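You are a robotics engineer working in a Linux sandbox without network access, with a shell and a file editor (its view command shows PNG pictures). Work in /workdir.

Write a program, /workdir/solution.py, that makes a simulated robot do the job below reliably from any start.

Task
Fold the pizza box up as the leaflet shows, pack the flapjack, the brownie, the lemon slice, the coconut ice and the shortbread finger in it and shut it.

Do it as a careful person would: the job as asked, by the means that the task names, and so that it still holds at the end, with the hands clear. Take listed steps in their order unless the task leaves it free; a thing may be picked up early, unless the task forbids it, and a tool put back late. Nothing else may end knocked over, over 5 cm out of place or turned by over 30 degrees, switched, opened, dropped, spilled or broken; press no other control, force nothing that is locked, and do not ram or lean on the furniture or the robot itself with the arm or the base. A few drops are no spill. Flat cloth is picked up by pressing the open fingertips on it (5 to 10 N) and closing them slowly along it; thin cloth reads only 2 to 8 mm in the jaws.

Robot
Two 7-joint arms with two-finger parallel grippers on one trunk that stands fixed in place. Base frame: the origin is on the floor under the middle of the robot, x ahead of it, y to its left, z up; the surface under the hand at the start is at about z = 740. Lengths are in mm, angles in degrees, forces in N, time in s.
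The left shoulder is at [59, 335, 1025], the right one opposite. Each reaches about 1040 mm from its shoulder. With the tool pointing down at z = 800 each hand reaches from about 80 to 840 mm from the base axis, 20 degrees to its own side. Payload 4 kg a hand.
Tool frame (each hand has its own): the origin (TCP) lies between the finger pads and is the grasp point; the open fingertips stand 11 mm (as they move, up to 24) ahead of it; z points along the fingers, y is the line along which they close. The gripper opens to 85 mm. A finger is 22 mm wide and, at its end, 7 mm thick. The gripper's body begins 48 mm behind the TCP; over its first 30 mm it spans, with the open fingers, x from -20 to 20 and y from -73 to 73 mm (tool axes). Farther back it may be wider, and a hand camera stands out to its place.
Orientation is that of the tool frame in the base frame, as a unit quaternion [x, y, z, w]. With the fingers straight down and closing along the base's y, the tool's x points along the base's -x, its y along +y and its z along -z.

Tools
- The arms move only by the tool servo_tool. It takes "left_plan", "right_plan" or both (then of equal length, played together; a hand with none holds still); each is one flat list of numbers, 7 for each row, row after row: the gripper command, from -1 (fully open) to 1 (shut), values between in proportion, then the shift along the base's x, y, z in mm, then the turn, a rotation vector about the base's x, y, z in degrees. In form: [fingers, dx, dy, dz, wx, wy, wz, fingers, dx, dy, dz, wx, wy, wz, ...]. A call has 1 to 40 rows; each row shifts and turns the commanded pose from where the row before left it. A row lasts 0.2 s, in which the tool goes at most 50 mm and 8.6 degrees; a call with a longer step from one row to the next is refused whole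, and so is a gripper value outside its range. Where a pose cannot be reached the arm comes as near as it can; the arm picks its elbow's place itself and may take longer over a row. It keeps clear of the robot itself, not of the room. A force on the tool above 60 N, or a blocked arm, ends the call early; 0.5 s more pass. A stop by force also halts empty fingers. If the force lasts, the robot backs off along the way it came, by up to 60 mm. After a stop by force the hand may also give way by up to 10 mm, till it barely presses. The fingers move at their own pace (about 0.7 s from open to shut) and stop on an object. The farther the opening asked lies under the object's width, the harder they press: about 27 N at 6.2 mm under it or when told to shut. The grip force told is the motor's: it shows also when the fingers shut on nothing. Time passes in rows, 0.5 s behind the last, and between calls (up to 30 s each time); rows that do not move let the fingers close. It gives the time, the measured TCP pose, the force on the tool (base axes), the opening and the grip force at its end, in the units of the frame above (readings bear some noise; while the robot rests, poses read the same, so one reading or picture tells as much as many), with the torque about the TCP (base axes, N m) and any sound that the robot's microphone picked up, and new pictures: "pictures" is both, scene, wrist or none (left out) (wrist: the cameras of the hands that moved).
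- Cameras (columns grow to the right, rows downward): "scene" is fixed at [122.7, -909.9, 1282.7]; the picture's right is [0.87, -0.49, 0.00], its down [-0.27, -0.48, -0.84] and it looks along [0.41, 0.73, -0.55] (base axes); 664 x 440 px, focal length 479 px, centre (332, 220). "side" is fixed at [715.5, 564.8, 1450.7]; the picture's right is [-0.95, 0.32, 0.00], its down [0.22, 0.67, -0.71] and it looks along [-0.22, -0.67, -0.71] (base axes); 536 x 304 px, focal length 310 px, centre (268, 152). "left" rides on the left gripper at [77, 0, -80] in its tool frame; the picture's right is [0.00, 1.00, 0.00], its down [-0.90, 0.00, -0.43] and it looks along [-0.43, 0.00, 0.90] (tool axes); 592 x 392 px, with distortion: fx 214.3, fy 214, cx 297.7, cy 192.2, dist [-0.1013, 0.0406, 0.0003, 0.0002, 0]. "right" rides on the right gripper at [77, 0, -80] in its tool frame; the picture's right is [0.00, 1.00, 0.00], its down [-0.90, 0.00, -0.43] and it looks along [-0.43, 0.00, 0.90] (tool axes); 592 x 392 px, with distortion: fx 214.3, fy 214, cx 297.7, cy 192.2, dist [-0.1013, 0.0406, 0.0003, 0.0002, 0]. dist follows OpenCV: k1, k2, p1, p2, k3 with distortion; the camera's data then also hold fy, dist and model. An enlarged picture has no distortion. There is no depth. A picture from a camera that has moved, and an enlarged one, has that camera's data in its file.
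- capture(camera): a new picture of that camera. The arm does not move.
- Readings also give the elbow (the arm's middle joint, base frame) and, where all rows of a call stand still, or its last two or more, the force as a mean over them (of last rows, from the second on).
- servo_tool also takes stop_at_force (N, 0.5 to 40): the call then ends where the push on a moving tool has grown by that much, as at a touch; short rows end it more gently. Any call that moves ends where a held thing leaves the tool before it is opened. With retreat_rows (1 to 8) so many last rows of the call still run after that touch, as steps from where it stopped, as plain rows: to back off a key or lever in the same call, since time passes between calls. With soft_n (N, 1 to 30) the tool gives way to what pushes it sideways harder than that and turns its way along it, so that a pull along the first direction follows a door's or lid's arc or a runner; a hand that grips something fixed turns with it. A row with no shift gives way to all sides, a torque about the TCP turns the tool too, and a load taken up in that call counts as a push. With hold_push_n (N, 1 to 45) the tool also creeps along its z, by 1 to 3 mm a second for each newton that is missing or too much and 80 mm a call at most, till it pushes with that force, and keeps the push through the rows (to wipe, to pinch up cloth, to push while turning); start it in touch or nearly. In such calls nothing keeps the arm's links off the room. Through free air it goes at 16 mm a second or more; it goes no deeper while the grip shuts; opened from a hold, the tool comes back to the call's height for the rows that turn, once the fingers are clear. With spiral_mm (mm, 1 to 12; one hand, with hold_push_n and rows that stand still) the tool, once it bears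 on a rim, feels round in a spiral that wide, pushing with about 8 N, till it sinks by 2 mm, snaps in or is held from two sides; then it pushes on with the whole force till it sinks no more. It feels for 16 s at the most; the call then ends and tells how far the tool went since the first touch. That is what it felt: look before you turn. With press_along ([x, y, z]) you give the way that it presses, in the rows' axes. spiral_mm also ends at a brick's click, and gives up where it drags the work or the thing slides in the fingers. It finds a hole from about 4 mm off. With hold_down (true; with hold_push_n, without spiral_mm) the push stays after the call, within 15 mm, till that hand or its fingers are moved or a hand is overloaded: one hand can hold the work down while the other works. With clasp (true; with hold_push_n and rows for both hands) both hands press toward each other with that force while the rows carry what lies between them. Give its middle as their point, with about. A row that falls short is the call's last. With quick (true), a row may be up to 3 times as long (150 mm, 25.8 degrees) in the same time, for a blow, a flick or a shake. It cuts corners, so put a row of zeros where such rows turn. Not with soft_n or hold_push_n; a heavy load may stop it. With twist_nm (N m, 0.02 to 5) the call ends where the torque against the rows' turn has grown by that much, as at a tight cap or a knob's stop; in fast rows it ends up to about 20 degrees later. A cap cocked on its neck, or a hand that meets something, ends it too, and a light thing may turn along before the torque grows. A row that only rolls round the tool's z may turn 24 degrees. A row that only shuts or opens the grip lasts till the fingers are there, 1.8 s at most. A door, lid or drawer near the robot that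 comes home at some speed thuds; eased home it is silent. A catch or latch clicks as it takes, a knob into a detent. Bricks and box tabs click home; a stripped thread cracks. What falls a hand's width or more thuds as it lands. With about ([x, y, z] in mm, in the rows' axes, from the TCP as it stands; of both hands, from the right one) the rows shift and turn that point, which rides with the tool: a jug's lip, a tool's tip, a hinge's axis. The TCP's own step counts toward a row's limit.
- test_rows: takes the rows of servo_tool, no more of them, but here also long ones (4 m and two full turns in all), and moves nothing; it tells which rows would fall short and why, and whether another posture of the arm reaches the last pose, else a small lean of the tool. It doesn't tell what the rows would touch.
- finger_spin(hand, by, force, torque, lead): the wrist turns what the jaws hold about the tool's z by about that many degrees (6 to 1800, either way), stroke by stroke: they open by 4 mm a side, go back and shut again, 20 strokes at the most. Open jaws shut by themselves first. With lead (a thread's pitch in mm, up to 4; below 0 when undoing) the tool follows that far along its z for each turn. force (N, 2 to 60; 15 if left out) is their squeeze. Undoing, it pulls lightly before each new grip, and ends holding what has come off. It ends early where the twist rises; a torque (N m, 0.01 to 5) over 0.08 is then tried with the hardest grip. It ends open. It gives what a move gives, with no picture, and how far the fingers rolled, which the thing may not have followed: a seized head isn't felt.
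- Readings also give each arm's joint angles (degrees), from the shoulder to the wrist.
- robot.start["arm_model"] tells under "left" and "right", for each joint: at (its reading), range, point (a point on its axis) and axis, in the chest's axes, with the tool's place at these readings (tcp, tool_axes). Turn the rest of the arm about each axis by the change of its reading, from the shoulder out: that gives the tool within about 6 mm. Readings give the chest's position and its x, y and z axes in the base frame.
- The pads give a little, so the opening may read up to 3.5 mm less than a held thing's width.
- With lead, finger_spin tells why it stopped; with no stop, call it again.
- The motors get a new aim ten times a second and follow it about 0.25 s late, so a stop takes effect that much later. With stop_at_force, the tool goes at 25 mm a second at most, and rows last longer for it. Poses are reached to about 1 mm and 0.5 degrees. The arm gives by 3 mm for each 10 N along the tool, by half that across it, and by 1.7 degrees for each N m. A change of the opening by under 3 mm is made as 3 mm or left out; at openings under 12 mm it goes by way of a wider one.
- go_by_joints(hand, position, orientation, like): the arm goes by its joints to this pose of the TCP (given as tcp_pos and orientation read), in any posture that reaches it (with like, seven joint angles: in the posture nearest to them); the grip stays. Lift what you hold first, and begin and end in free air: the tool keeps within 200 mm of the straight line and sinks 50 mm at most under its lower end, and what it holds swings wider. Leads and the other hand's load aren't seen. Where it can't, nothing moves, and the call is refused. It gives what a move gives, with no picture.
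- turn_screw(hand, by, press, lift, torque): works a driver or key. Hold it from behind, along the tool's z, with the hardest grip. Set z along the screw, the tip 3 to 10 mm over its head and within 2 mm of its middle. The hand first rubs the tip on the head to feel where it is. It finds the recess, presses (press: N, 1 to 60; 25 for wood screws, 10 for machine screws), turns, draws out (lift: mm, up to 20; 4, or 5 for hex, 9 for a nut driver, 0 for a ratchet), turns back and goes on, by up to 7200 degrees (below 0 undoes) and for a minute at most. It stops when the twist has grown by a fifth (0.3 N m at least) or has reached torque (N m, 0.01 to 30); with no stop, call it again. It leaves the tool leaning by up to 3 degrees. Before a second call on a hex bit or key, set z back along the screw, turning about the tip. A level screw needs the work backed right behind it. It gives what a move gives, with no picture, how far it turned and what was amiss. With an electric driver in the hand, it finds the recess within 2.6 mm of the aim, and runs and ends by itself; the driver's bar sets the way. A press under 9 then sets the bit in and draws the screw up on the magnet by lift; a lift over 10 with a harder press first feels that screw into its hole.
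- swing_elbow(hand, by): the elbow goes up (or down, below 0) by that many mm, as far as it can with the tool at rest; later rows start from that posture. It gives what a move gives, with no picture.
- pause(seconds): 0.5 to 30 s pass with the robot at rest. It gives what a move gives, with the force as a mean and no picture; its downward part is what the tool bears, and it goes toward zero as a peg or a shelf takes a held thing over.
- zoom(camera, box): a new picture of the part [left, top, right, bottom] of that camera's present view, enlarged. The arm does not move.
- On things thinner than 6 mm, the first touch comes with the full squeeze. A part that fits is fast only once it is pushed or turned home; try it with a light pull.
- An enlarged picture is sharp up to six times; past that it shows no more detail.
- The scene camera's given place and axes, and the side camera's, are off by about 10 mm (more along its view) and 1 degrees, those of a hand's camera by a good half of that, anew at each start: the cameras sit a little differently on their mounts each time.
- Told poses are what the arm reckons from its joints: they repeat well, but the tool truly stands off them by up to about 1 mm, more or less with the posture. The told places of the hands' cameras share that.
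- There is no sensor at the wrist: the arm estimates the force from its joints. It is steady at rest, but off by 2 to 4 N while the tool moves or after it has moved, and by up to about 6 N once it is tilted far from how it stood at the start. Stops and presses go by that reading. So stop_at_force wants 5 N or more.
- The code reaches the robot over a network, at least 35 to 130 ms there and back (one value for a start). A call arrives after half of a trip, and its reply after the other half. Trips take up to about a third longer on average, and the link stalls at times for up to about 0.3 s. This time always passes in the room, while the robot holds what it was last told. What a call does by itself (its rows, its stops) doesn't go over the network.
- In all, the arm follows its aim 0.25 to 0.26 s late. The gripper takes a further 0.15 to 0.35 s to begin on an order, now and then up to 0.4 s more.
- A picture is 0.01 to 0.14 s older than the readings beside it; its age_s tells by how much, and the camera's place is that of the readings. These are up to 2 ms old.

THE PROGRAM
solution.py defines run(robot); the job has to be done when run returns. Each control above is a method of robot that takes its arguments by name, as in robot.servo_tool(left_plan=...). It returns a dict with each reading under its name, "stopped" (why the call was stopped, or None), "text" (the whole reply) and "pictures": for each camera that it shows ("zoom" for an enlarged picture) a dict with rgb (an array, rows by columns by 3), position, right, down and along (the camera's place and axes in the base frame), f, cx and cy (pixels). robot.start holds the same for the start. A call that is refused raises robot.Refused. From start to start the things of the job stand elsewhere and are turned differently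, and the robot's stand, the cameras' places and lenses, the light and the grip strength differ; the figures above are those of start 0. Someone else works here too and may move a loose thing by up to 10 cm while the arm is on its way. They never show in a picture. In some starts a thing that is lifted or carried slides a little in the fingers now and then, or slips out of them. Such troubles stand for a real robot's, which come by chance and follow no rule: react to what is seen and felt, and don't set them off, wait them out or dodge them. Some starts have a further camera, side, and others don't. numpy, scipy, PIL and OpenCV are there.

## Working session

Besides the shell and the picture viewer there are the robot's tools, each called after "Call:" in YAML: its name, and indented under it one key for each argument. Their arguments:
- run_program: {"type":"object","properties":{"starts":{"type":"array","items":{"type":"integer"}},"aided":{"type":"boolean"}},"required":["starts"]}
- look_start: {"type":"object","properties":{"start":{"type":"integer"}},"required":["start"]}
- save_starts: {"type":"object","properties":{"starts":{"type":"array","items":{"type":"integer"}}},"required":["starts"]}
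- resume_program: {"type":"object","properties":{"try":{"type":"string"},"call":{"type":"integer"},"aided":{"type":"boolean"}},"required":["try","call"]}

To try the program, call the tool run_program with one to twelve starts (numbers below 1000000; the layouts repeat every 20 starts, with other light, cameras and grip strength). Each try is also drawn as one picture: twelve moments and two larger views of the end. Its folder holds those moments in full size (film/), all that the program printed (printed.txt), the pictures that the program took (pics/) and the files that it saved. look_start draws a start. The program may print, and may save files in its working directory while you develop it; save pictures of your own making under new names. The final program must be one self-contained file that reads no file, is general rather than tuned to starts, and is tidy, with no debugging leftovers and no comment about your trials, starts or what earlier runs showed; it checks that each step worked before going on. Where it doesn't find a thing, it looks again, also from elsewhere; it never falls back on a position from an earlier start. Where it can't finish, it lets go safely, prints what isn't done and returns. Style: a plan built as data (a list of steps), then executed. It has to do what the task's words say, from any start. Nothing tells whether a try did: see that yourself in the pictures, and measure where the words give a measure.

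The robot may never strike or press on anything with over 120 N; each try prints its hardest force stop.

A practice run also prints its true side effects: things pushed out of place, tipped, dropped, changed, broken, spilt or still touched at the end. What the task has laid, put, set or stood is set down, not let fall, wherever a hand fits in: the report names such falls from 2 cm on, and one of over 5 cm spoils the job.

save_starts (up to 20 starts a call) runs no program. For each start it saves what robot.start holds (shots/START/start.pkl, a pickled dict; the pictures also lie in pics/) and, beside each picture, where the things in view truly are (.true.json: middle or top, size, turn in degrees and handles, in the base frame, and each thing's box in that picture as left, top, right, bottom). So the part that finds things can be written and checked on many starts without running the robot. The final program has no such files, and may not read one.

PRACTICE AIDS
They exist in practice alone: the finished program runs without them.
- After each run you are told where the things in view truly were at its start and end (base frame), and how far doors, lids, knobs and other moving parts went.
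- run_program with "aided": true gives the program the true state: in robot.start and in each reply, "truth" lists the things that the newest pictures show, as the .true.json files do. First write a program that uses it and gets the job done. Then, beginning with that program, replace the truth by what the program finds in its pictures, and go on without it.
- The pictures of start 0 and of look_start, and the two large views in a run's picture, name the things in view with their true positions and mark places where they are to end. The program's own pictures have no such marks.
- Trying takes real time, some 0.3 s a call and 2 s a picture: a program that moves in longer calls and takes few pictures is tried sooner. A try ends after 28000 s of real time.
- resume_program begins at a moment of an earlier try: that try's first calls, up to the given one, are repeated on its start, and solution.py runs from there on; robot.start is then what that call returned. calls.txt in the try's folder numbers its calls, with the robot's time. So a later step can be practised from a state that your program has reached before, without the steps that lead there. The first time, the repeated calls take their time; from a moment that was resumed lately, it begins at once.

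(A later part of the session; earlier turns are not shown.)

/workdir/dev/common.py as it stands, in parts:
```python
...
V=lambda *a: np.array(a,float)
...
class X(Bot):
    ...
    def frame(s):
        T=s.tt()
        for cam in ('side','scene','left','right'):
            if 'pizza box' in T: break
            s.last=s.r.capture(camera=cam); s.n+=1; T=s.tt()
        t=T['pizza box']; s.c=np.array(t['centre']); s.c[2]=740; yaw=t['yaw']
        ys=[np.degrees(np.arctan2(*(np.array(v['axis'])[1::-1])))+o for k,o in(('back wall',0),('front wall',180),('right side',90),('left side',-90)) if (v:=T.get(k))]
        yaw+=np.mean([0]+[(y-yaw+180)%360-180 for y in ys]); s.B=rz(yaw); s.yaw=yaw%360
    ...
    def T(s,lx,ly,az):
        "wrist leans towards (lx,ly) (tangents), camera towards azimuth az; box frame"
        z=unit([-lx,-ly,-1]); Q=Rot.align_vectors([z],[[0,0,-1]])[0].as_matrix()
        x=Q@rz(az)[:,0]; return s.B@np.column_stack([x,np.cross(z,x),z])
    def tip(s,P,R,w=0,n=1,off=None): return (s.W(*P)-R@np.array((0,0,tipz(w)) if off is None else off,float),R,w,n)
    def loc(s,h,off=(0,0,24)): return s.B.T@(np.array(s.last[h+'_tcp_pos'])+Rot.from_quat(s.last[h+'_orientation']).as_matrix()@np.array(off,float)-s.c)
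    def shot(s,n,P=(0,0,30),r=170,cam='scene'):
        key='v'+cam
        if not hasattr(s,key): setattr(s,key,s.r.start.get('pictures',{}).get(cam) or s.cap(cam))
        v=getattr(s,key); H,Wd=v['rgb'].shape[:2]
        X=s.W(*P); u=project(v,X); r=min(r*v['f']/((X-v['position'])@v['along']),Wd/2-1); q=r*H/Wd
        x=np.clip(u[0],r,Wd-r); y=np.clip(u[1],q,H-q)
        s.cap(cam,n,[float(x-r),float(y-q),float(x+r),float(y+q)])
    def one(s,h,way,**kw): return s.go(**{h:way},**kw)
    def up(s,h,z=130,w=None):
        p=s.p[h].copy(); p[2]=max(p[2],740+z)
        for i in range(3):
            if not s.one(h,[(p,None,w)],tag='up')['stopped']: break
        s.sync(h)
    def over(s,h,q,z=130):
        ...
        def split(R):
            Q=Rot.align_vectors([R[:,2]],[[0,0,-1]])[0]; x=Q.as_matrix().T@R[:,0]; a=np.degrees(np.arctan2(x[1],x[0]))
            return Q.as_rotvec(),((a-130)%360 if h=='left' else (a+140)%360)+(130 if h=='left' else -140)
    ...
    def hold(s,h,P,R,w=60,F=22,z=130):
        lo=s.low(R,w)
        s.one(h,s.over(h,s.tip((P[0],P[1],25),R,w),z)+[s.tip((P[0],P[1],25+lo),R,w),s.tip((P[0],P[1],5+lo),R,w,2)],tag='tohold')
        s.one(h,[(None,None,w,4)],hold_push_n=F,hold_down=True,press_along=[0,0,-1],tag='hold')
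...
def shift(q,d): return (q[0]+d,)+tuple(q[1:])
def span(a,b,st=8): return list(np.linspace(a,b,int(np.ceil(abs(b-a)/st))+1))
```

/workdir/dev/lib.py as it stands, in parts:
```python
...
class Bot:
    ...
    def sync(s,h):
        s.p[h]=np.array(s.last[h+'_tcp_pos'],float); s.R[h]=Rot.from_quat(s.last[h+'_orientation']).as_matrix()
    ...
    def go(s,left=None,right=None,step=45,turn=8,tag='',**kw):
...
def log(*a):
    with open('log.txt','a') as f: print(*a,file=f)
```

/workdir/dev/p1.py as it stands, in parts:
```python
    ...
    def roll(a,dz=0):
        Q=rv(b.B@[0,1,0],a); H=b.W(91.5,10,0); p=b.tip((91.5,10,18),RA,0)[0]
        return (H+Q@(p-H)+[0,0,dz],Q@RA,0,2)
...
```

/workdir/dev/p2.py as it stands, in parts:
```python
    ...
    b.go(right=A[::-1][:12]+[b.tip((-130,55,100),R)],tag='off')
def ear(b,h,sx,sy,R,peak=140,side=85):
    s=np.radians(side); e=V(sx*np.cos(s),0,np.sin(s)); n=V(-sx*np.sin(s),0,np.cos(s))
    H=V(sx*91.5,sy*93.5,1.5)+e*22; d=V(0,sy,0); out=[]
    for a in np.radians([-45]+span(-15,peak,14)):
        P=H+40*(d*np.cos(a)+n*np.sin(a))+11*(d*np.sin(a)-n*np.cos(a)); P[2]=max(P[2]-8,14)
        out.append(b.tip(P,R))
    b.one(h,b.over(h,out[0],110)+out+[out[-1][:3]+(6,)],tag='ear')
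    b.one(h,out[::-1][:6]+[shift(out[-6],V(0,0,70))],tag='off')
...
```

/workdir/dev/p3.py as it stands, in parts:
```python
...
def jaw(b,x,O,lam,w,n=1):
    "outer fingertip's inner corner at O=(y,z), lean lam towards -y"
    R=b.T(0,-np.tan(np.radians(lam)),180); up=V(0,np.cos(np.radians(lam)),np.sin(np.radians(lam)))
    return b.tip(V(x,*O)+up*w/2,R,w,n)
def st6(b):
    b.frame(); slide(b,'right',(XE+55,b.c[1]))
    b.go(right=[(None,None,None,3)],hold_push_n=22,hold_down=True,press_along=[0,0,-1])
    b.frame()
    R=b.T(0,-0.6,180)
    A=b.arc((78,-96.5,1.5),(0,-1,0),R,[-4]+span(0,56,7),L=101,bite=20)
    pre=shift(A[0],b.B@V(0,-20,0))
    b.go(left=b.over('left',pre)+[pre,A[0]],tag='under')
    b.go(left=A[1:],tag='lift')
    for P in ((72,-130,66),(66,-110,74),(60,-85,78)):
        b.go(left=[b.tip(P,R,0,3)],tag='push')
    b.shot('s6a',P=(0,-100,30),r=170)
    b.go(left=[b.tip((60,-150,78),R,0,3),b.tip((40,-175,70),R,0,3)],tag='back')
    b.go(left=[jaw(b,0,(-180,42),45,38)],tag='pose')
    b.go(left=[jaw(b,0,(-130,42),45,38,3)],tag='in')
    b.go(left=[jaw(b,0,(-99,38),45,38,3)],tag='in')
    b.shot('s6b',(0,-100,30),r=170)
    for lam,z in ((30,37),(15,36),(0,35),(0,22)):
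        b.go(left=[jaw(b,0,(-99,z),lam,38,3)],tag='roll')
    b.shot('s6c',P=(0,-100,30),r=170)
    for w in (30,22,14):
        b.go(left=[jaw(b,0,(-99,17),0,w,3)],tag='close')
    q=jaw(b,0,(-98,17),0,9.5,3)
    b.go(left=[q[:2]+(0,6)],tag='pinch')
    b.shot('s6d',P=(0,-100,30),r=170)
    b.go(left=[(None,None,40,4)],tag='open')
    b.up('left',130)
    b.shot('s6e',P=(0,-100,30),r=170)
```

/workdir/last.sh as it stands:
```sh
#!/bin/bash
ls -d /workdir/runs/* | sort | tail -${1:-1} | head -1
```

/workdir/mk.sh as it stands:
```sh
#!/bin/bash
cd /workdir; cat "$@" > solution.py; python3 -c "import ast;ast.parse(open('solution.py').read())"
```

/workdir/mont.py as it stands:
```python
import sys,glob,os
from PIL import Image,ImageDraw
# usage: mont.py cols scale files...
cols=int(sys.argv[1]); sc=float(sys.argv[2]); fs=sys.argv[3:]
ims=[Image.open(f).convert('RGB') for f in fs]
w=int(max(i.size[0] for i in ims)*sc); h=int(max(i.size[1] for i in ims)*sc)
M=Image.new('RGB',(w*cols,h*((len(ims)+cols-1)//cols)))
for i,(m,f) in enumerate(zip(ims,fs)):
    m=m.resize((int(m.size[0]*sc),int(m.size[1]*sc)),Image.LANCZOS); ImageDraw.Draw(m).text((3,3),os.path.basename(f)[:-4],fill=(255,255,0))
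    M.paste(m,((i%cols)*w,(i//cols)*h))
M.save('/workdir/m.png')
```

```bash
cd /workdir; d=$(./last.sh); tail -n +8 $d/log.txt | grep -v '] up\|tohold' | cut -c1-200; python3 mont.py 3 0.65 $d/s6?.png
```

```text
[9] hold r e=3.3/0 F=[ 6.5 -0.2 19.9] w=62   box 429,-291,741/179/0 
[10] under l e=1.4/0 F=[0.1 0.3 2. ] w=0   box 429,-291,741/179/0 
[11] lift l e=5.1/0 F=[ 5.9 -2.8  1.8] w=0   box 479,-290,824/178/62 BW=28 LS=60 RS=9
[12] lower l e=1.8/0 F=[0.3 0.3 1.3] w=0   box 435,-290,770/179/18 BW=7 FW=1 LB=1 LW=2 LS=18 RS=1
[13] release r e=10.6/0 F=[0.4 0.6 0.4] w=70   box 431,-290,742/179/0 BW=7 FW=1 LB=1 LW=1 LS=19 RS=1
[16] hold r e=3.5/1 F=[ 4.3 -1.2 32.2] w=62   box 431,-290,741/179/0 BW=7 FW=1 LB=1 LS=22 LID=-1 RS=1
[17] RS l e=9.2/1 F=[10.6 -0.4  6. ] w=0   box 437,-292,741/178/0 BW=4 LB=1 LS=22 RB=-16 RF=-16 RS=142
[18] off l e=1.8/0 F=[-0.   0.4  2. ] w=0   box 437,-292,741/178/0 BW=3 LB=1 LS=22 LID=-2 RB=-2 RF=-3 RS=80
[20]  r e=0.5/0 F=[-1.7  1.1 -1. ] w=0   box 437,-292,741/178/0 BW=4 LB=1 LW=1 LS=22 RF=-3 RS=80
[22] hold l e=4.1/0 F=[ 3.3 -8.2 27.4] w=57   box 437,-292,741/178/0 BW=4 LB=1 LS=22 RF=-3 RS=80
[23] LS r e=7.5/1 F=[-11.8   2.7   4.9] w=0   box 436,-293,741/178/0 BW=3 LB=-25 LF=-25 LS=145 RF=-3 RS=80
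[24] off r e=1.8/0 F=[-2.   0.9 -0.7] w=0   box 436,-293,741/178/0 BW=3 LB=-10 LF=-10 LS=82 RF=-3 RS=80
[25] ear r e=0.8/0 F=[-0.   1.1  0.3] w=0   box 436,-294,741/178/0 BW=3 LB=140 LF=-10 LS=80 RF=-3 RS=80
[26] off r e=0.9/0 F=[-1.1 -0.8 -0.4] w=0   box 436,-294,741/178/0 BW=3 LB=75 LF=-10 LS=79 RF=-3 RS=80
[27] ear r e=0.5/0 F=[-0.   0.4 -0.9] w=0   box 436,-294,741/178/0 BW=4 LF=-10 LS=79 RB=140 RF=-3 RS=79
[28] off r e=0.8/0 F=[-0.1 -0.2 -0.9] w=0   box 436,-294,741/178/0 BW=4 LF=-10 LS=79 RB=75 RF=-3 RS=78
[30]  l e=0.6/0 F=[0.6 0.6 1.2] w=0   box 436,-294,741/178/0 BW=4 LB=75 LF=-10 RB=75 RF=-3 RS=78
[32] hold r e=2.6/0 F=[ 1.4 -0.7 20.5] w=62   box 436,-294,741/178/0 BW=4 LB=75 LS=79 RB=75 RF=-3 RS=78
[33] ear l e=1.1/0 F=[-0.4  0.2  1.3] w=0   box 436,-294,741/178/0 BW=4 LB=75 LF=143 LS=79 RB=75 RS=78
[34] off l e=0.4/0 F=[0.8 0.7 0.8] w=0   box 436,-294,741/178/0 BW=4 LB=75 LF=78 LS=79 RB=75 RS=78
[35] ear l e=0.7/0 F=[0.2 1.5 2.7] w=0   box 437,-294,741/178/0 BW=4 LB=75 LS=79 RB=75 RF=139 RS=78
[36] off l e=1.2/0 F=[-0.1  1.2  2.7] w=0   box 437,-294,741/178/0 BW=4 LB=75 LS=79 RB=75 RF=75 RS=77
[37]  r e=0.6/0 F=[-0.2 -0.9  9.1] w=60   box 437,-294,741/178/0 BW=4 LB=75 LS=79 RB=75 RF=75 RS=77
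[38] drag r e=29.4/1 F=[ 0.4 -0.1  3.3] w=60 STOP stopped in row 3 (right hand): the held thing left the tool; the comma  box 397,-293,741/178/0 BW=5 LB=75 LF=78 LS=79 RB=75 RF=75 RS=77
[39] drag r e=2.1/1 F=[-2.  -0.7  5.2] w=60   box 387,-293,741/178/0 BW=5 LB=75 LF=78 LS=79 RB=75 RF=75 RS=77
[40] drag r e=2.0/0 F=[-3.4 -0.1  7.1] w=61   box 381,-295,741/179/0 BW=5 LB=75 LF=78 LS=79 RB=75 RF=75 RS=77
[41]  r e=1.0/0 F=[-0.6 -0.7 21.4] w=62   box 381,-295,741/179/0 BW=5 LB=75 LF=78 LS=79 RB=75 RF=75 RS=77
[42] under l e=2.7/0 F=[ 2.2 -1.3  0. ] w=0   box 381,-295,741/179/0 BW=5 LB=75 LS=79 RB=75 RF=75 RS=77
[43] lift l e=1.4/0 F=[ 0.4 -0.3 -1.2] w=0   box 381,-295,741/179/0 BW=5 FW=53 IW=7 LB=75 LS=78 RB=75 RF=77 RS=75 WT=8
[44] push l e=1.1/0 F=[ 2.2 -1.5  3.5] w=0   box 381,-295,741/179/0 BW=5 FW=67 IW=6 LB=75 LS=77 RB=75 RF=82 RS=74 WT=7
[45] push l e=1.1/0 F=[ 1.9 -1.   2.2] w=0   box 381,-295,741/179/0 BW=5 FW=82 IW=5 LB=75 LS=77 RB=75 RF=87 RS=74 WT=6
[46] push l e=1.6/0 F=[ 0.3 -1.6  1.4] w=0   box 381,-295,741/179/0 BW=5 FW=95 IW=8 LB=75 LS=77 RB=75 RF=107 RS=74 WT=11
[48] back l e=1.4/0 F=[-0.2  1.5  2.7] w=0   box 381,-295,741/179/0 BW=5 FW=47 IW=1 LB=75 LS=77 RB=75 RF=75 RS=74 WT=1
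[49] pose l e=5.1/1 F=[ 8.4 -5.6 11.1] w=38   box 385,-299,741/177/0 BW=5 FW=52 IW=2 LB=75 LS=77 RB=75 RF=76 RS=74 WT=3
[50] in l e=1.7/0 F=[1.1 1.  3.2] w=38   box 385,-299,741/177/0 BW=5 FW=83 IW=5 LB=75 LF=88 LS=76 RB=75 RF=87 WT=6
[51] in l e=2.0/0 F=[ 3.8 -3.   5.4] w=39   box 385,-299,741/177/0 BW=5 FW=100 IW=11 LB=75 LF=132 LS=72 RB=75 RF=133 WT=16
[53] roll l e=3.9/1 F=[ 1.8 -1.8  6.5] w=38   box 385,-299,741/177/0 BW=5 FW=104 IW=13 LB=75 LF=144 LS=70 RB=75 RF=147 WT=32
[54] roll l e=8.4/1 F=[3.6 1.  9.9] w=39   box 385,-299,741/177/0 BW=5 FW=105 IW=13 LB=75 LF=145 LS=68 RB=75 RF=145 WT=50
[55] roll l e=10.1/2 F=[-1.  -0.2 10.5] w=41   box 385,-299,741/177/0 BW=5 FW=102 IW=11 LB=75 LF=136 LS=68 RB=75 RF=136 WT=50
[56] roll l e=12.7/1 F=[ 1.1  0.6 16.3] w=42   box 385,-299,741/177/0 BW=5 FW=99 IW=13 LB=75 LF=129 LS=70 RB=75 RF=129 WT=49
[58] close l e=16.5/0 F=[ 1.5 -2.9 22.5] w=40   box 385,-299,741/177/0 BW=5 FW=92 IW=16 LB=75 LF=122 LS=72 RB=75 RF=123 WT=56
[59] close l e=16.6/1 F=[-0.9 -1.1 21.4] w=39   box 385,-299,741/177/0 BW=5 FW=89 IW=16 LB=75 LF=119 LS=72 RB=75 RF=120 WT=59
[60] close l e=16.9/1 F=[-1.   1.  20.4] w=39   box 385,-299,741/177/0 BW=5 FW=86 IW=16 LB=75 LF=116 LS=72 RB=75 RF=117 WT=62
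[61] pinch l e=17.3/1 F=[-1.   1.4 20.4] w=38   box 385,-299,741/177/0 BW=5 FW=86 IW=16 LB=75 LF=116 LS=72 RB=75 RF=117 WT=62
[63] open l e=19.4/2 F=[-0.9 -2.9  6.1] w=43   box 385,-299,741/177/0 BW=5 FW=98 IW=9 LB=75 LF=125 LS=73 RB=75 RF=127 WT=54
```

View /workdir/m.png

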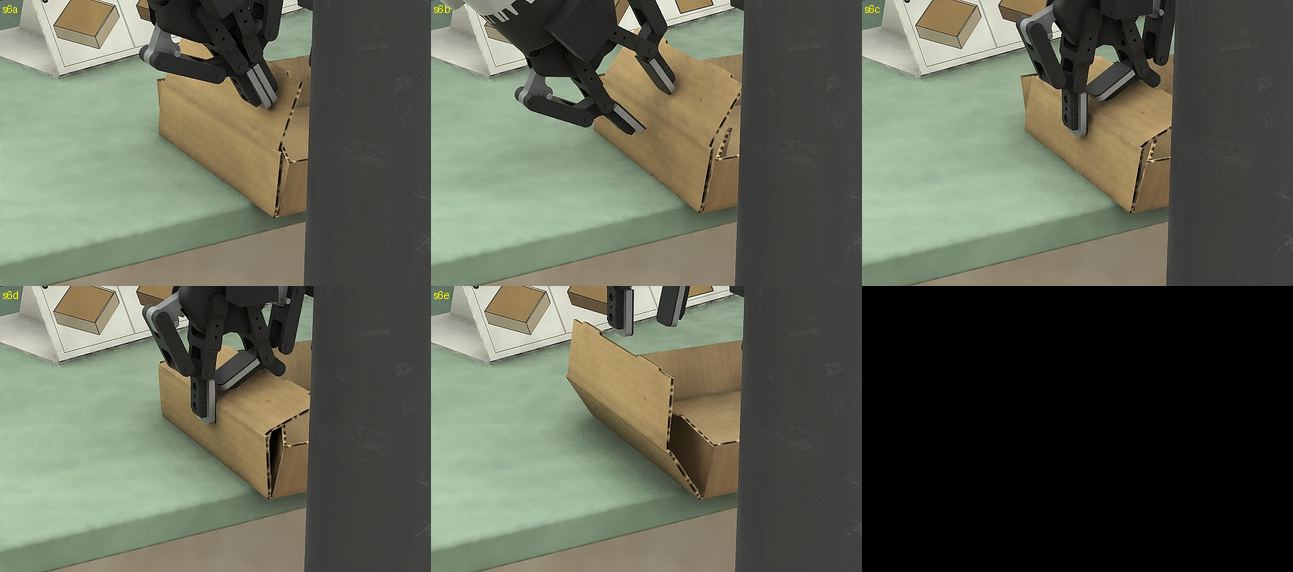

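```bash
cd /workdir
cat > dev/r.py <<'E'
def run(robot):
    b=X(robot); b.w['right']=60
    R=b.T(0.4,-0.3,170)
    A=b.arc((91.5,-55,1.5),(1,0,0),R,span(-15,110),bite=20)
    b.go(left=[shift(A[0],b.B@V(20,0,0))]+A,tag='RS')
    b.frame()
    arc=lambda an: b.arc((91.5,-55,1.5),(1,0,0),R,an,bite=12)
    b.go(left=arc([90,70,55]),tag='back')
    b.go(left=arc(span(55,130)),tag='130')
    for a in (140,150,155,160):
        b.go(left=arc([a,a]),tag=str(a)); log(b.loc('left'))
    b.r.pause(seconds=10)
    b.go(left=arc(span(160,60)),tag='off')
    b.go(left=arc(span(60,160)),tag='again')
    b.r.pause(seconds=25)
    b.go(left=arc(span(160,60)),tag='off')
    b.r.pause(seconds=25)
    b.go(left=arc([55]),tag='later')
E
./mk.sh dev/lib.py dev/common.py dev/r.py
```

```text
(no output)
```

Call:
resume_program:
  try: "019_start12"
  call: 16
  aided: true

```text
start 12: the program ran to its end; ended at 122 s after 14 calls; force stops 0; side effects: wj box is still touched; picture: runs/020_start12/film.png
truly, at the start (base frame, mm): pizza box middle [480.0, -235.0, 741.0], turned 178.0 degrees; flapjack middle [657.0, 53.0, 749.0], turned 13.0 degrees; pizza box inside top [480.0, -237.0, 743.0], turned 178.0 degrees; brownie middle [453.0, 40.0, 750.0], turned 95.0 degrees; lemon slice middle [566.0, 110.0, 750.0], turned -98.0 degrees; coconut ice middle [386.0, 58.0, 750.0], turned -154.0 degrees; shortbread finger middle [538.0, 38.0, 748.0], turned -163.0 degrees; pizza box back wall middle [476.0, -356.0, 741.0], turned to -0.0 degrees (shut 90.0, open 0.0); pizza box right side middle [364.0, -232.0, 741.0], turned to 0.0 degrees (shut 90.0, open 0.0); pizza box right back ear middle [361.0, -352.0, 741.0], turned to 0.0 degrees (shut 90.0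, open 0.0); pizza box left side middle [595.0, -239.0, 741.0], turned to 0.0 degrees (shut 90.0, open 0.0); pizza box left back ear middle [591.0, -359.0, 741.0], turned to 0.0 degrees (shut 90.0, open 0.0); pizza box lid middle [472.0, -471.0, 741.0], turned to 0.0 degrees (shut 90.0, open 0.0); pizza box front wall middle [483.0, -115.0, 741.0], turned to -0.0 degrees (shut 90.0, open 0.0); pizza box right lid wing middle [366.0, -471.0, 741.0], turned to 0.0 degrees (shut 90.0, open 0.0); pizza box right front ear middle [368.0, -109.0, 741.0], turned to -0.0 degrees (shut 90.0, open 0.0)
truly, at the end (base frame, mm): pizza box middle [440.0, -292.0, 741.0], turned 178.0 degrees; flapjack middle [657.0, 53.0, 749.0], turned 13.0 degrees; pizza box inside top [440.0, -293.0, 743.0], turned 178.0 degrees; brownie middle [453.0, 40.0, 750.0], turned 95.0 degrees; lemon slice middle [566.0, 110.0, 750.0], turned -98.0 degrees; coconut ice middle [386.0, 58.0, 750.0], turned -154.0 degrees; shortbread finger middle [538.0, 38.0, 748.0], turned -163.0 degrees; pizza box back wall middle [436.0, -412.0, 743.0], turned to 4.2 degrees (shut 90.0, open 0.0); pizza box right side middle [348.0, -289.0, 766.0], turned to 87.9 degrees (shut 90.0, open 0.0); pizza box right front ear middle [344.0, -167.0, 765.0], turned to -14.8 degrees (shut 90.0, open 0.0); pizza box left side middle [554.0, -295.0, 751.0], turned to 22.1 degrees (shut 90.0, open 0.0); pizza box left back ear middle [550.0, -415.0, 751.0], turned to 0.8 degrees (shut 90.0, open 0.0); pizza box right back ear middle [337.0, -408.0, 765.0], turned to -14.8 degrees (shut 90.0, open 0.0); pizza box front wall middle [444.0, -171.0, 742.0], turned to 0.4 degrees (shut 90.0, open 0.0); pizza box wall top middle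 [444.0, -143.0, 742.0], turned to -0.0 degrees (shut 90.0, open 0.0); pizza box lid middle [433.0, -528.0, 748.0], turned to -2.3 degrees (shut 90.0, open 0.0)
truly, parts that move: pizza box back wall turns from 90 (shut) to 0 (open) degrees: -0 at the start, -0 to 28.5 on the way, 4.2 at the end; pizza box right side turns from 90 (shut) to 0 (open) degrees: 0 at the start, 0 to 147.1 on the way, 87.9 at the end; pizza box right back ear turns from 90 (shut) to 0 (open) degrees: 0 at the start, -30.1 to 0 on the way, -14.8 at the end; pizza box left side turns from 90 (shut) to 0 (open) degrees: 0 at the start, 0 to 59.9 on the way, 22.1 at the end; pizza box left back ear turns from 90 (shut) to 0 (open) degrees: 0 at the start, 0 to 0.8 on the way, 0.8 at the end; pizza box lid turns from 90 (shut) to 0 (open) degrees: 0 at the start, -2.3 to 0 on the way, -2.3 at the end; pizza box front wall turns from 90 (shut) to 0 (open) degrees: -0 at the start, -0 to 0.8 on the way, 0.4 at the end; pizza box right lid wing turns from 90 (shut) to 0 (open) degrees: 0 at the start, 0 to 0 on the way, 0 at the end
```

```bash
cd /workdir; d=$(./last.sh); cat $d/log.txt | cut -c1-200
```

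```text
[1] RS l e=5.0/0 F=[ 5.9 -0.2  4.4] w=0   box 432,-290,741/179/0 BW=7 FW=1 LB=1 LS=22 RB=-5 RS=97
[2] back l e=0.4/0 F=[0.6 2.2 1.2] w=0   box 432,-290,741/179/0 BW=7 FW=1 LB=1 LS=22 LID=-1 RB=-1 RS=54
[3] 130 l e=2.7/0 F=[ 4.3 -0.9  2. ] w=0   box 433,-291,741/179/0 BW=7 FW=1 LB=1 LS=22 RB=-8 RS=124
[4] 140 l e=2.8/0 F=[ 3.4 -0.9  2.9] w=0   box 433,-291,741/179/0 BW=4 LB=1 LS=22 RB=-5 RF=-1 RS=134
[ 76.1 -50.2  25.2]
[5] 150 l e=5.4/0 F=[ 7.4 -3.2  6.9] w=0   box 433,-291,741/179/0 BW=4 LB=1 LS=22 RB=-8 RF=-8 RS=139
[ 73.3 -50.3  22.6]
[6] 155 l e=8.2/1 F=[11.8 -3.9  7. ] w=0   box 434,-291,741/179/0 BW=4 LB=1 LS=22 RB=-17 RF=-17 RS=143
[ 69.7 -48.9  21.6]
[7] 160 l e=9.5/1 F=[12.4 -1.3  7.6] w=0   box 436,-291,741/178/0 BW=4 LB=1 LS=22 RB=-26 RF=-26 RS=146
[ 60.4 -46.2  23.3]
[8] off l e=1.0/0 F=[-0.2  0.5  2.8] w=0   box 438,-292,741/178/0 BW=4 LB=1 LS=22 LID=-2 RB=-14 RF=-14 RS=88
[9] again l e=9.6/1 F=[13.7 -2.   7.7] w=0   box 438,-292,741/178/0 BW=4 LB=1 LS=22 RB=-25 RF=-25 RS=146
[10] off l e=0.9/0 F=[-0.   1.7  0.8] w=0   box 440,-292,741/178/0 BW=4 LB=1 LS=22 LID=-2 RB=-15 RF=-15 RS=88
[11] later l e=0.7/0 F=[0.8 1.5 0.1] w=0   box 440,-292,741/178/0 BW=4 LB=1 LS=22 LID=-2 RB=-15 RF=-15 RS=88
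```

```bash
cd /workdir
python3 - <<'E'
s=open('dev/p2.py').read()
a=s.index("def st3"); e=s.index("def ear")
s=s[:a]+'''def side(b,h,sx,y,R,a0,floor):
    arc=lambda an,bite,fl=False: b.arc((sx*91.5,y,1.5),(sx,0,0),R,an,bite=bite,floor=fl)
    A=arc(span(a0,100),20,floor)
    b.one(h,[shift(A[0],b.B@V(sx*20,0,0))]+A+arc([80,60],13),tag='side')
    b.frame()
    A=arc(span(60,150),13)
    b.one(h,A+[shift(A[-1],V(0,0,-6))[:3]+(2,)],tag='over')
    b.r.pause(seconds=10); b.n+=1
    b.one(h,A[::-1]+[b.tip((sx*130,y,100),R)],tag='off')
def st3(b):
    b.frame()
    b.hold('right',(-10,50),b.T(0,0.25,270),w=60,F=32,z=100)
    b.frame()
    side(b,'left',1,-55,b.T(0.4,-0.3,170),-15,False)
    b.up('right',130,70)
def st4(b):
    b.frame()
    R=b.T(-0.5,0.2,330)
    pre=b.tip((-150,55,30),R)
    b.go(right=b.over('right',pre)+[pre])
    b.hold('left',(0,-50),b.T(0,-0.25,90),w=56,F=32,z=110)
    b.frame()
    side(b,'right',-1,55,R,24,True)
'''+s[e:]
s=s.replace("[-45]+span(-15,peak,14)","[-60]+span(-30,peak,14)").replace("out[-1][:3]+(6,)","out[-1][:3]+(15,)").replace("peak=140,side=85","peak=143,side=88")
open('dev/p2.py','w').write(s)
s=open('dev/p3.py').read()
a=s.index("    for P in ((72,-130")
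s=s[:a]+'''    for P in ((74,-130,66),(72,-112,80),(70,-98,86),(70,-80,84),(70,-66,72),(70,-61,60)):
        b.go(left=[b.tip(P,R,0,2)],tag='push')
    b.shot('s6a',P=(0,-100,30),r=170)
    b.go(left=[b.tip(P,R,0,2) for P in ((70,-66,72),(70,-80,84),(70,-110,88),(70,-160,85))],tag='back')
    b.go(left=[b.tip((40,-185,85),R,0),jaw(b,0,(-190,42),50,40)],tag='pose')
    b.go(left=[jaw(b,0,(-130,42),50,40,3)],tag='in')
    b.go(left=[jaw(b,0,(-99,40),50,40,3)],tag='in')
    b.shot('s6b',P=(0,-100,30),r=170)
    for lam,z in ((50,22),(35,22),(20,25),(0,30)):
        b.go(left=[jaw(b,0,(-99,z),lam,40,3)],tag='roll')
    b.shot('s6c',P=(0,-100,30),r=170)
    for w,z in ((30,26),(21,20),(14,16)):
        b.go(left=[jaw(b,0,(-99,z),0,w,4)],tag='close')
    q=jaw(b,0,(-98,16),0,9.5,3)
    b.go(left=[q[:2]+(0,6)],tag='pinch')
    b.shot('s6d',P=(0,-100,30),r=170)
    b.go(left=[(None,None,40,4)],tag='open')
    b.up('left',130)
    b.shot('s6e',P=(0,-100,30),r=170)
'''
open('dev/p3.py','w').write(s)
E
echo 'def run(robot):
    b=X(robot); b.up("right",100); b.frame(); st3(b); st4(b); st5(b); st6(b)' > dev/r.py
./mk.sh dev/lib.py dev/common.py dev/p2.py dev/p3.py dev/r.py
```

```text
(no output)
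```

Call:
resume_program:
  try: "019_start12"
  call: 14
  aided: true

```text
start 12: the program ran to its end; ended at 183 s after 60 calls; force stops 0; side effects: wj box is still touched; picture: runs/021_start12/film.png
truly, at the start (base frame, mm): pizza box middle [480.0, -235.0, 741.0], turned 178.0 degrees; flapjack middle [657.0, 53.0, 749.0], turned 13.0 degrees; pizza box inside top [480.0, -237.0, 743.0], turned 178.0 degrees; brownie middle [453.0, 40.0, 750.0], turned 95.0 degrees; lemon slice middle [566.0, 110.0, 750.0], turned -98.0 degrees; coconut ice middle [386.0, 58.0, 750.0], turned -154.0 degrees; shortbread finger middle [538.0, 38.0, 748.0], turned -163.0 degrees; pizza box back wall middle [476.0, -356.0, 741.0], turned to -0.0 degrees (shut 90.0, open 0.0); pizza box right side middle [364.0, -232.0, 741.0], turned to 0.0 degrees (shut 90.0, open 0.0); pizza box right back ear middle [361.0, -352.0, 741.0], turned to 0.0 degrees (shut 90.0, open 0.0); pizza box left side middle [595.0, -239.0, 741.0], turned to 0.0 degrees (shut 90.0, open 0.0); pizza box left back ear middle [591.0, -359.0, 741.0], turned to 0.0 degrees (shut 90.0, open 0.0); pizza box lid middle [472.0, -471.0, 741.0], turned to 0.0 degrees (shut 90.0, open 0.0); pizza box front wall middle [483.0, -115.0, 741.0], turned to -0.0 degrees (shut 90.0, open 0.0); pizza box right lid wing middle [366.0, -471.0, 741.0], turned to 0.0 degrees (shut 90.0, open 0.0); pizza box right front ear middle [368.0, -109.0, 741.0], turned to -0.0 degrees (shut 90.0, open 0.0)
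truly, at the end (base frame, mm): pizza box middle [382.0, -295.0, 741.0], turned 180.0 degrees; flapjack middle [657.0, 53.0, 749.0], turned 13.0 degrees; pizza box inside top [382.0, -296.0, 743.0], turned 180.0 degrees; brownie middle [453.0, 40.0, 750.0], turned 95.0 degrees; lemon slice middle [566.0, 110.0, 750.0], turned -98.0 degrees; coconut ice middle [386.0, 58.0, 750.0], turned -154.0 degrees; shortbread finger middle [538.0, 38.0, 748.0], turned -163.0 degrees; pizza box right back ear middle [315.0, -390.0, 767.0], turned to 84.1 degrees (shut 90.0, open 0.0); pizza box inner wall middle [383.0, -189.0, 800.0], turned to 34.0 degrees (shut 90.0, open 0.0); pizza box back wall middle [381.0, -415.0, 743.0], turned to 4.0 degrees (shut 90.0, open 0.0); pizza box right side middle [289.0, -294.0, 766.0], turned to 86.6 degrees (shut 90.0, open 0.0); pizza box wall top middle [383.0, -169.0, 782.0], turned to 55.8 degrees (shut 90.0, open 0.0); pizza box left back ear middle [447.0, -393.0, 767.0], turned to 81.0 degrees (shut 90.0, open 0.0); pizza box front wall middle [383.0, -183.0, 760.0], turned to 51.4 degrees (shut 90.0, open 0.0); pizza box left side middle [475.0, -295.0, 766.0], turned to 87.4 degrees (shut 90.0, open 0.0); pizza box left front ear middle [446.0, -199.0, 767.0], turned to 85.3 degrees (shut 90.0, open 0.0)
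truly, parts that move: pizza box back wall turns from 90 (shut) to 0 (open) degrees: -0 at the start, -0 to 28.5 on the way, 4 at the end; pizza box right side turns from 90 (shut) to 0 (open) degrees: 0 at the start, 0 to 145.5 on the way, 86.6 at the end; pizza box right back ear turns from 90 (shut) to 0 (open) degrees: 0 at the start, -26.1 to 149.1 on the way, 84.1 at the end; pizza box left side turns from 90 (shut) to 0 (open) degrees: 0 at the start, 0 to 146.6 on the way, 87.4 at the end; pizza box left back ear turns from 90 (shut) to 0 (open) degrees: 0 at the start, -27.9 to 143.9 on the way, 81 at the end; pizza box lid turns from 90 (shut) to 0 (open) degrees: 0 at the start, -1.8 to 0 on the way, -1.8 at the end; pizza box front wall turns from 90 (shut) to 0 (open) degrees: -0 at the start, -0 to 92.6 on the way, 51.4 at the end; pizza box right lid wing turns from 90 (shut) to 0 (open) degrees: 0 at the start, 0 to 0 on the way, 0 at the end
```

```bash
cd /workdir; d=$(./last.sh); cat $d/log.txt | grep -v '] up\|tohold\|drag' | cut -c1-200; python3 mont.py 3 0.65 $d/s6?.png
```

```text
[3] hold r e=3.0/1 F=[ 4.   1.1 31.5] w=62   box 431,-290,741/179/0 BW=7 FW=1 LB=1 LS=22 LID=-1 RS=1
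[4] side l e=1.1/0 F=[0.9 1.4 1.1] w=0   box 433,-290,741/179/0 BW=7 FW=1 LB=1 LS=22 LID=-1 RB=-2 RS=56
[5] over l e=8.1/0 F=[ 6.9 -4.  11.2] w=0   box 433,-290,741/179/0 BW=4 LB=1 LS=22 RB=-15 RF=-15 RS=142
[7] off l e=0.6/0 F=[-0.6  1.4  1.2] w=0   box 434,-290,741/179/0 BW=4 LB=1 LS=22 LID=-2 RB=-12 RF=-12 RS=86
[9]  r e=1.1/0 F=[-2.2  0.2 -0.1] w=0   box 434,-290,741/179/0 BW=4 LB=1 LW=1 LS=22 RF=-12 RS=86
[11] hold l e=3.7/0 F=[ 5.1 -7.1 28.1] w=58   box 434,-291,741/179/0 BW=4 LB=1 LS=22 RF=-12 RS=86
[12] side r e=0.9/0 F=[-2.8  0.2 -1.2] w=0   box 433,-292,741/179/0 BW=3 LB=-2 LS=59 RF=-12 RS=86
[13] over r e=8.4/0 F=[-10.3   4.5   9. ] w=0   box 433,-293,741/178/0 BW=3 LB=-18 LF=-18 LS=144 RF=-12 RS=86
[15] off r e=0.9/0 F=[-1.4  0.6 -0.8] w=0   box 433,-293,741/178/0 BW=3 LB=-13 LF=-13 LS=87 RF=-12 RS=86
[16] ear r e=0.8/0 F=[-0.1 -0.5 -0.1] w=0   box 433,-293,741/178/0 BW=3 LB=144 LF=-13 LS=84 RF=-12 RS=86
[17] off r e=1.0/0 F=[-0.2 -0.  -0.8] w=0   box 433,-293,741/178/0 BW=3 LB=81 LF=-13 LS=84 RF=-12 RS=86
[18] ear r e=1.1/0 F=[-0.7  0.1 -0.4] w=0   box 435,-294,741/179/0 BW=2 LF=-13 LS=84 RB=149 RF=-12 RS=81
[19] off r e=1.0/0 F=[ 0.1 -0.5 -1.2] w=0   box 435,-294,741/179/0 BW=2 LF=-13 LS=84 RB=84 RF=-12 RS=81
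[21]  l e=0.5/0 F=[0.6 0.7 2.7] w=0   box 435,-294,741/179/0 BW=2 LB=81 LF=-13 RB=84 RF=-12 RS=81
[23] hold r e=2.5/0 F=[ 2.8  1.9 22.4] w=62   box 435,-294,741/179/0 BW=2 LB=81 LS=84 RB=84 RF=-12 RS=81
[24] ear l e=0.8/0 F=[1.3 0.4 1.7] w=0   box 435,-294,741/179/0 BW=2 LB=81 LF=146 LS=84 RB=84 RS=81
[25] off l e=0.3/0 F=[ 0.8  1.2 -0.2] w=0   box 435,-294,741/179/0 BW=2 LB=81 LF=82 LS=84 RB=84 RS=81
[26] ear l e=0.7/0 F=[-0.6  0.4  0.6] w=0   box 435,-294,741/179/0 BW=2 LB=81 LS=84 RB=84 RF=142 RS=84
[27] off l e=0.9/0 F=[ 0.1  2.3 -0.8] w=0   box 435,-294,741/179/0 BW=2 LB=81 LS=84 RB=84 RF=80 RS=83
[28]  r e=2.6/0 F=[-0.9 -0.1  0. ] w=57 STOP stopped in row 3 (right hand): the held thing left the tool; the comma  box 436,-294,741/179/0 BW=2 LB=81 LS=84 RB=84 RF=80 RS=83
[32]  r e=1.1/0 F=[ 0.3 -1.5 20.3] w=62   box 382,-294,741/179/0 BW=4 LB=81 LF=82 LS=84 RB=84 RF=80 RS=83
[33] under l e=5.2/1 F=[-0.1 -5.3 11.5] w=0   box 382,-294,741/179/0 BW=4 LB=81 LS=84 RB=84 RF=80 RS=83
[34] lift l e=0.6/0 F=[ 1.3 -0.5  1. ] w=0   box 382,-294,741/180/0 BW=4 FW=52 IW=7 LB=81 LS=84 RB=84 RF=81 RS=82 WT=8
[35] push l e=0.8/0 F=[-0.4  0.4  0.6] w=0   box 382,-294,741/180/0 BW=4 FW=65 IW=6 LB=81 LS=83 RB=84 RF=84 RS=81 WT=7
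[36] push l e=0.8/0 F=[-1.   0.6  1.9] w=0   box 382,-294,741/180/0 BW=4 FW=79 IW=5 LB=81 LS=83 RB=84 RF=87 RS=81 WT=6
[37] push l e=0.8/0 F=[1.1 1.7 0.7] w=0   box 382,-294,741/180/0 BW=4 FW=88 IW=5 LB=81 LS=83 RB=84 RF=89 RS=81 WT=6
[38] push l e=2.9/1 F=[ 2.2 -2.6  0.1] w=0   box 382,-294,741/180/0 BW=4 FW=92 IW=11 LB=81 LS=82 RB=84 RF=104 RS=81 WT=14
[39] push l e=1.9/0 F=[ 2.8 -2.8  4.7] w=0   box 382,-295,741/180/0 BW=4 FW=93 IW=13 LB=81 LS=82 RB=84 RF=106 RS=81 WT=38
[40] push l e=2.4/0 F=[1.  0.1 6.7] w=0   box 382,-295,741/180/0 BW=4 FW=92 IW=13 LB=81 LS=82 RB=84 RF=106 RS=81 WT=58
[43] back l e=1.1/0 F=[-0.7  0.9  3. ] w=0   box 382,-295,741/180/0 BW=4 FW=50 IW=1 LB=81 LS=82 RB=84 RF=80 RS=81 WT=27
[44] pose l e=0.9/0 F=[0.9 3.4 0.6] w=40   box 382,-295,741/180/0 BW=4 FW=50 IW=1 LB=81 LF=82 LS=82 RB=84 RS=81 WT=27
[45] in l e=1.1/0 F=[-0.1  1.8  3.2] w=40   box 382,-295,741/180/0 BW=4 FW=75 IW=2 LB=81 LF=87 RB=84 RF=86 RS=81 WT=31
[46] in l e=1.4/0 F=[0.9 0.2 0.8] w=40   box 382,-295,741/180/0 BW=4 FW=91 IW=4 LB=81 LF=98 RB=84 RF=97 RS=81 WT=41
[48] roll l e=5.7/1 F=[0.8 3.7 9.6] w=41   box 382,-295,741/180/0 BW=4 FW=90 IW=12 LB=81 LF=97 RB=84 RF=97 RS=83 WT=61
[49] roll l e=3.0/1 F=[ 1.8 -2.6  8.8] w=40   box 382,-295,741/180/0 BW=4 FW=91 IW=12 LB=81 LF=98 RB=84 RF=98 RS=88 WT=82
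[50] roll l e=5.1/1 F=[-1.   0.2  7.2] w=41   box 382,-295,741/180/0 BW=4 FW=91 IW=16 LB=81 LF=97 RB=84 RF=97 RS=90 WT=88
[51] roll l e=4.3/0 F=[-2.3 -0.3  7.4] w=42   box 382,-295,741/180/0 BW=4 FW=91 IW=17 LB=81 LF=94 RB=84 RF=93 RS=91 WT=98
[53] close l e=7.1/0 F=[-1.1 -1.9 11.2] w=30   box 382,-295,741/180/0 BW=4 FW=91 IW=31 LB=81 LF=93 RB=84 RF=93 RS=91 WT=99
[54] close l e=8.4/0 F=[ 1.7 -1.3 11.6] w=21   box 382,-295,741/180/0 BW=4 FW=91 IW=50 LB=81 LF=92 RB=84 RF=92 RS=91 WT=99
[55] close l e=10.6/1 F=[ 1.2 -0.3 14.9] w=18   box 382,-295,741/180/0 BW=4 FW=89 IW=60 LB=81 LF=90 RB=84 RF=90 RS=91 WT=97
[56] pinch l e=10.4/1 F=[ 1.9 -0.3 14.7] w=18   box 382,-295,741/180/0 BW=4 FW=89 IW=64 LB=81 LF=90 RB=84 RF=90 RS=91 WT=96
[58] open l e=12.1/1 F=[-1.8  2.   3.1] w=40   box 382,-295,741/180/0 BW=4 FW=87 IW=49 LB=81 LF=89 RB=84 RF=89 RS=90 WT=86
```

View /workdir/m.png

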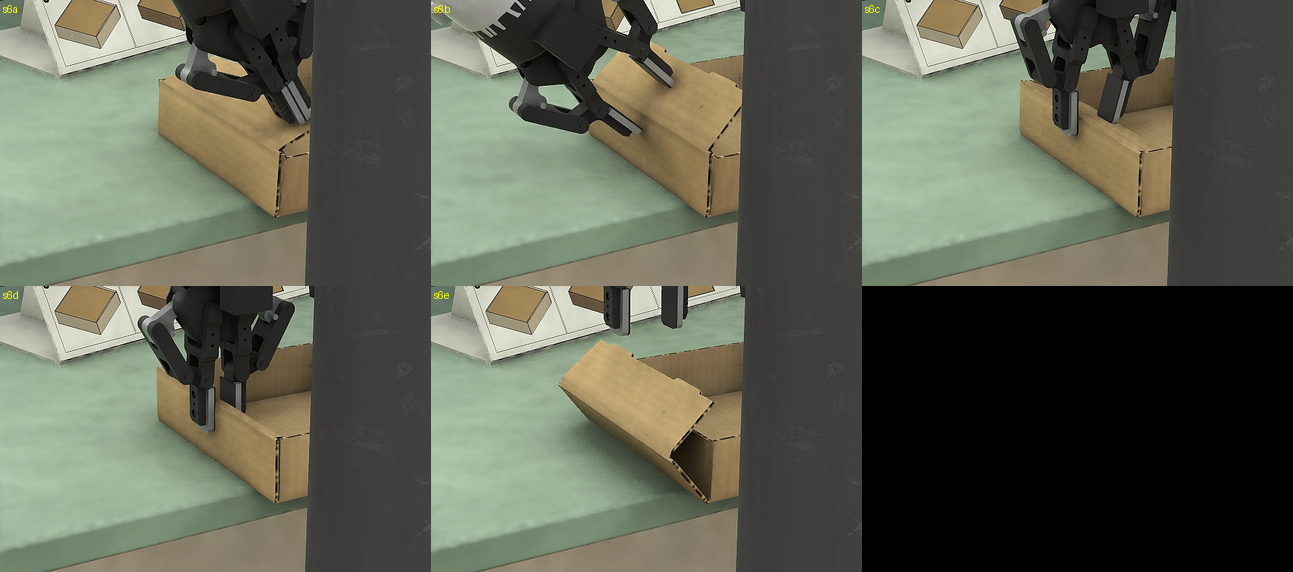

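```bash
cd /workdir; sed -n '88,100p' runs/021_start12/calls.txt; head -3 runs/021_start12/calls.txt; wc -l runs/021_start12/calls.txt; cat > dev/r.py <<'E'
def run(robot):
    b=X(robot); b.w['left']=21; b.w['right']=60
    b.go(left=[(b.p['left']+[0,0,9],None,21,3)],tag='unload'); b.sync('left'); log(b.loc('left'))
    b.go(left=[jaw(b,0,(-102,28),0,36,4)],tag='open')
    b.go(left=[jaw(b,0,(-102,8),0,38,4)],tag='down')
    b.go(left=[jaw(b,0,(-99,8),0,26,4)],tag='close')
    b.go(left=[jaw(b,0,(-99,9),0,18,4)],tag='close')
    q=jaw(b,0,(-98,10),0,9.5,3)
    r=b.go(left=[q[:2]+(0,6)],tag='pinch'); log([l for l in r['text'].split('\n') if 'grasp' in l or 'click' in l or 'sound' in l], list(r))
    b.shot('s6d',P=(0,-100,30),r=170)
    b.go(left=[(None,None,40,4)],tag='open')
    b.up('left',130)
    b.shot('s6e',P=(0,-100,30),r=170)
E
./mk.sh dev/lib.py dev/common.py dev/p2.py dev/p3.py dev/r.py
```

```text
1 4.4 s servo_tool
2 5.6 s servo_tool
3 6.9 s servo_tool
74 runs/021_start12/calls.txt
```

Call:
resume_program:
  try: "021_start12"
  call: 68
  aided: true

```text
start 12: the program ran to its end; ended at 189 s after 11 calls; force stops 0; side effects: wj box is still touched; picture: runs/022_start12/film.png
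truly, at the start (base frame, mm): pizza box middle [480.0, -235.0, 741.0], turned 178.0 degrees; flapjack middle [657.0, 53.0, 749.0], turned 13.0 degrees; pizza box inside top [480.0, -237.0, 743.0], turned 178.0 degrees; brownie middle [453.0, 40.0, 750.0], turned 95.0 degrees; lemon slice middle [566.0, 110.0, 750.0], turned -98.0 degrees; coconut ice middle [386.0, 58.0, 750.0], turned -154.0 degrees; shortbread finger middle [538.0, 38.0, 748.0], turned -163.0 degrees; pizza box back wall middle [476.0, -356.0, 741.0], turned to -0.0 degrees (shut 90.0, open 0.0); pizza box right side middle [364.0, -232.0, 741.0], turned to 0.0 degrees (shut 90.0, open 0.0); pizza box right back ear middle [361.0, -352.0, 741.0], turned to 0.0 degrees (shut 90.0, open 0.0); pizza box left side middle [595.0, -239.0, 741.0], turned to 0.0 degrees (shut 90.0, open 0.0); pizza box left back ear middle [591.0, -359.0, 741.0], turned to 0.0 degrees (shut 90.0, open 0.0); pizza box lid middle [472.0, -471.0, 741.0], turned to 0.0 degrees (shut 90.0, open 0.0); pizza box front wall middle [483.0, -115.0, 741.0], turned to -0.0 degrees (shut 90.0, open 0.0); pizza box right lid wing middle [366.0, -471.0, 741.0], turned to 0.0 degrees (shut 90.0, open 0.0); pizza box right front ear middle [368.0, -109.0, 741.0], turned to -0.0 degrees (shut 90.0, open 0.0)
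truly, at the end (base frame, mm): pizza box middle [382.0, -294.0, 741.0], turned 180.0 degrees; flapjack middle [657.0, 53.0, 749.0], turned 13.0 degrees; pizza box inside top [382.0, -296.0, 743.0], turned 180.0 degrees; brownie middle [453.0, 40.0, 750.0], turned 95.0 degrees; lemon slice middle [566.0, 110.0, 750.0], turned -98.0 degrees; coconut ice middle [386.0, 58.0, 750.0], turned -154.0 degrees; shortbread finger middle [538.0, 38.0, 748.0], turned -163.0 degrees; pizza box right back ear middle [317.0, -390.0, 766.0], turned to 84.1 degrees (shut 90.0, open 0.0); pizza box back wall middle [382.0, -415.0, 743.0], turned to 4.0 degrees (shut 90.0, open 0.0); pizza box wall top middle [383.0, -201.0, 790.0], turned to 78.1 degrees (shut 90.0, open 0.0); pizza box right side middle [290.0, -294.0, 766.0], turned to 88.8 degrees (shut 90.0, open 0.0); pizza box left back ear middle [447.0, -392.0, 766.0], turned to 81.0 degrees (shut 90.0, open 0.0); pizza box inner wall middle [383.0, -205.0, 767.0], turned to 100.9 degrees (shut 90.0, open 0.0); pizza box front wall middle [383.0, -198.0, 766.0], turned to 89.5 degrees (shut 90.0, open 0.0); pizza box left side middle [474.0, -295.0, 766.0], turned to 89.3 degrees (shut 90.0, open 0.0); pizza box right front ear middle [320.0, -201.0, 766.0], turned to 89.6 degrees (shut 90.0, open 0.0)
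truly, parts that move: pizza box back wall turns from 90 (shut) to 0 (open) degrees: -0 at the start, -0 to 6.6 on the way, 4 at the end; pizza box right side turns from 90 (shut) to 0 (open) degrees: 0 at the start, 0 to 145.5 on the way, 88.8 at the end; pizza box right back ear turns from 90 (shut) to 0 (open) degrees: 0 at the start, -26.1 to 149.1 on the way, 84.1 at the end; pizza box left side turns from 90 (shut) to 0 (open) degrees: 0 at the start, 0 to 146.6 on the way, 89.3 at the end; pizza box left back ear turns from 90 (shut) to 0 (open) degrees: 0 at the start, -27.9 to 143.9 on the way, 81 at the end; pizza box lid turns from 90 (shut) to 0 (open) degrees: 0 at the start, -1.8 to 0 on the way, -1.8 at the end; pizza box front wall turns from 90 (shut) to 0 (open) degrees: -0 at the start, -0 to 92.6 on the way, 89.5 at the end; pizza box right lid wing turns from 90 (shut) to 0 (open) degrees: 0 at the start, 0 to 0 on the way, 0 at the end
```

```bash
cd /workdir; d=$(./last.sh); cat $d/log.txt | cut -c1-600
```

```text
[1] unload l e=9.1/0 F=[-1.1  3.9  0.1] w=21   box 382,-295,741/180/0 BW=4 FW=90 IW=51 LB=81 LF=91 RB=84 RF=91 RS=91 WT=98
[ -2.1 -87.6  27.6]
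[2] open l e=2.3/0 F=[-1.7  2.7  3.2] w=36   box 382,-295,741/180/0 BW=4 FW=88 IW=36 LB=81 LF=90 RB=84 RF=90 RS=90 WT=94
[3] down l e=2.9/0 F=[-1.8  2.4  2.7] w=39   box 382,-295,741/180/0 BW=4 FW=88 IW=50 LB=81 LF=90 RB=84 RF=90 RS=90 WT=97
[4] close l e=1.1/0 F=[-1.9  5.1 -0.6] w=26   box 382,-295,741/180/0 BW=4 FW=89 IW=60 LB=81 LF=90 RB=84 RF=90 RS=90 WT=97
[5] close l e=1.6/1 F=[-1.4  6.2 -0.2] w=20   box 382,-294,741/180/0 BW=4 FW=89 IW=84 LB=81 LF=90 RB=84 RF=90 RS=89 WT=82
[6] pinch l e=1.4/0 F=[-1.8  3.8 -1.6] w=9   box 382,-294,741/180/0 BW=4 FW=90 IW=110 LB=81 LF=90 RB=84 RF=90 RS=89 WT=70
['left_grasp_force: 21.7', 'right_grasp_force: 7.8'] ['stopped', 'text', 'time_s', 'left_tcp_pos', 'left_orientation', 'left_ft_force', 'left_torque', 'left_width', 'left_grasp_force', 'left_joint angles', 'left_elbow', 'right_tcp_pos', 'right_orientation', 'right_ft_force', 'right_still pressing with', 'right_torque', 'right_width', 'right_grasp_force', 'right_joint angles', 'right_elbow', "left joints allow a turn about the tool's z of", 'chest position', 'chest axes', 'truth', 'pictures']
[9] open l e=2.4/0 F=[-1.   1.1  1.1] w=40   box 382,-294,741/180/0 BW=4 FW=90 IW=101 LB=81 LF=90 RB=84 RF=90 RS=89 WT=78
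[10] up l e=2.3/0 F=[-2.5 -0.2 -1.2] w=40   box 382,-294,741/180/0 BW=4 FW=90 IW=101 LB=81 LS=89 RB=84 RF=90 RS=89 WT=78
```

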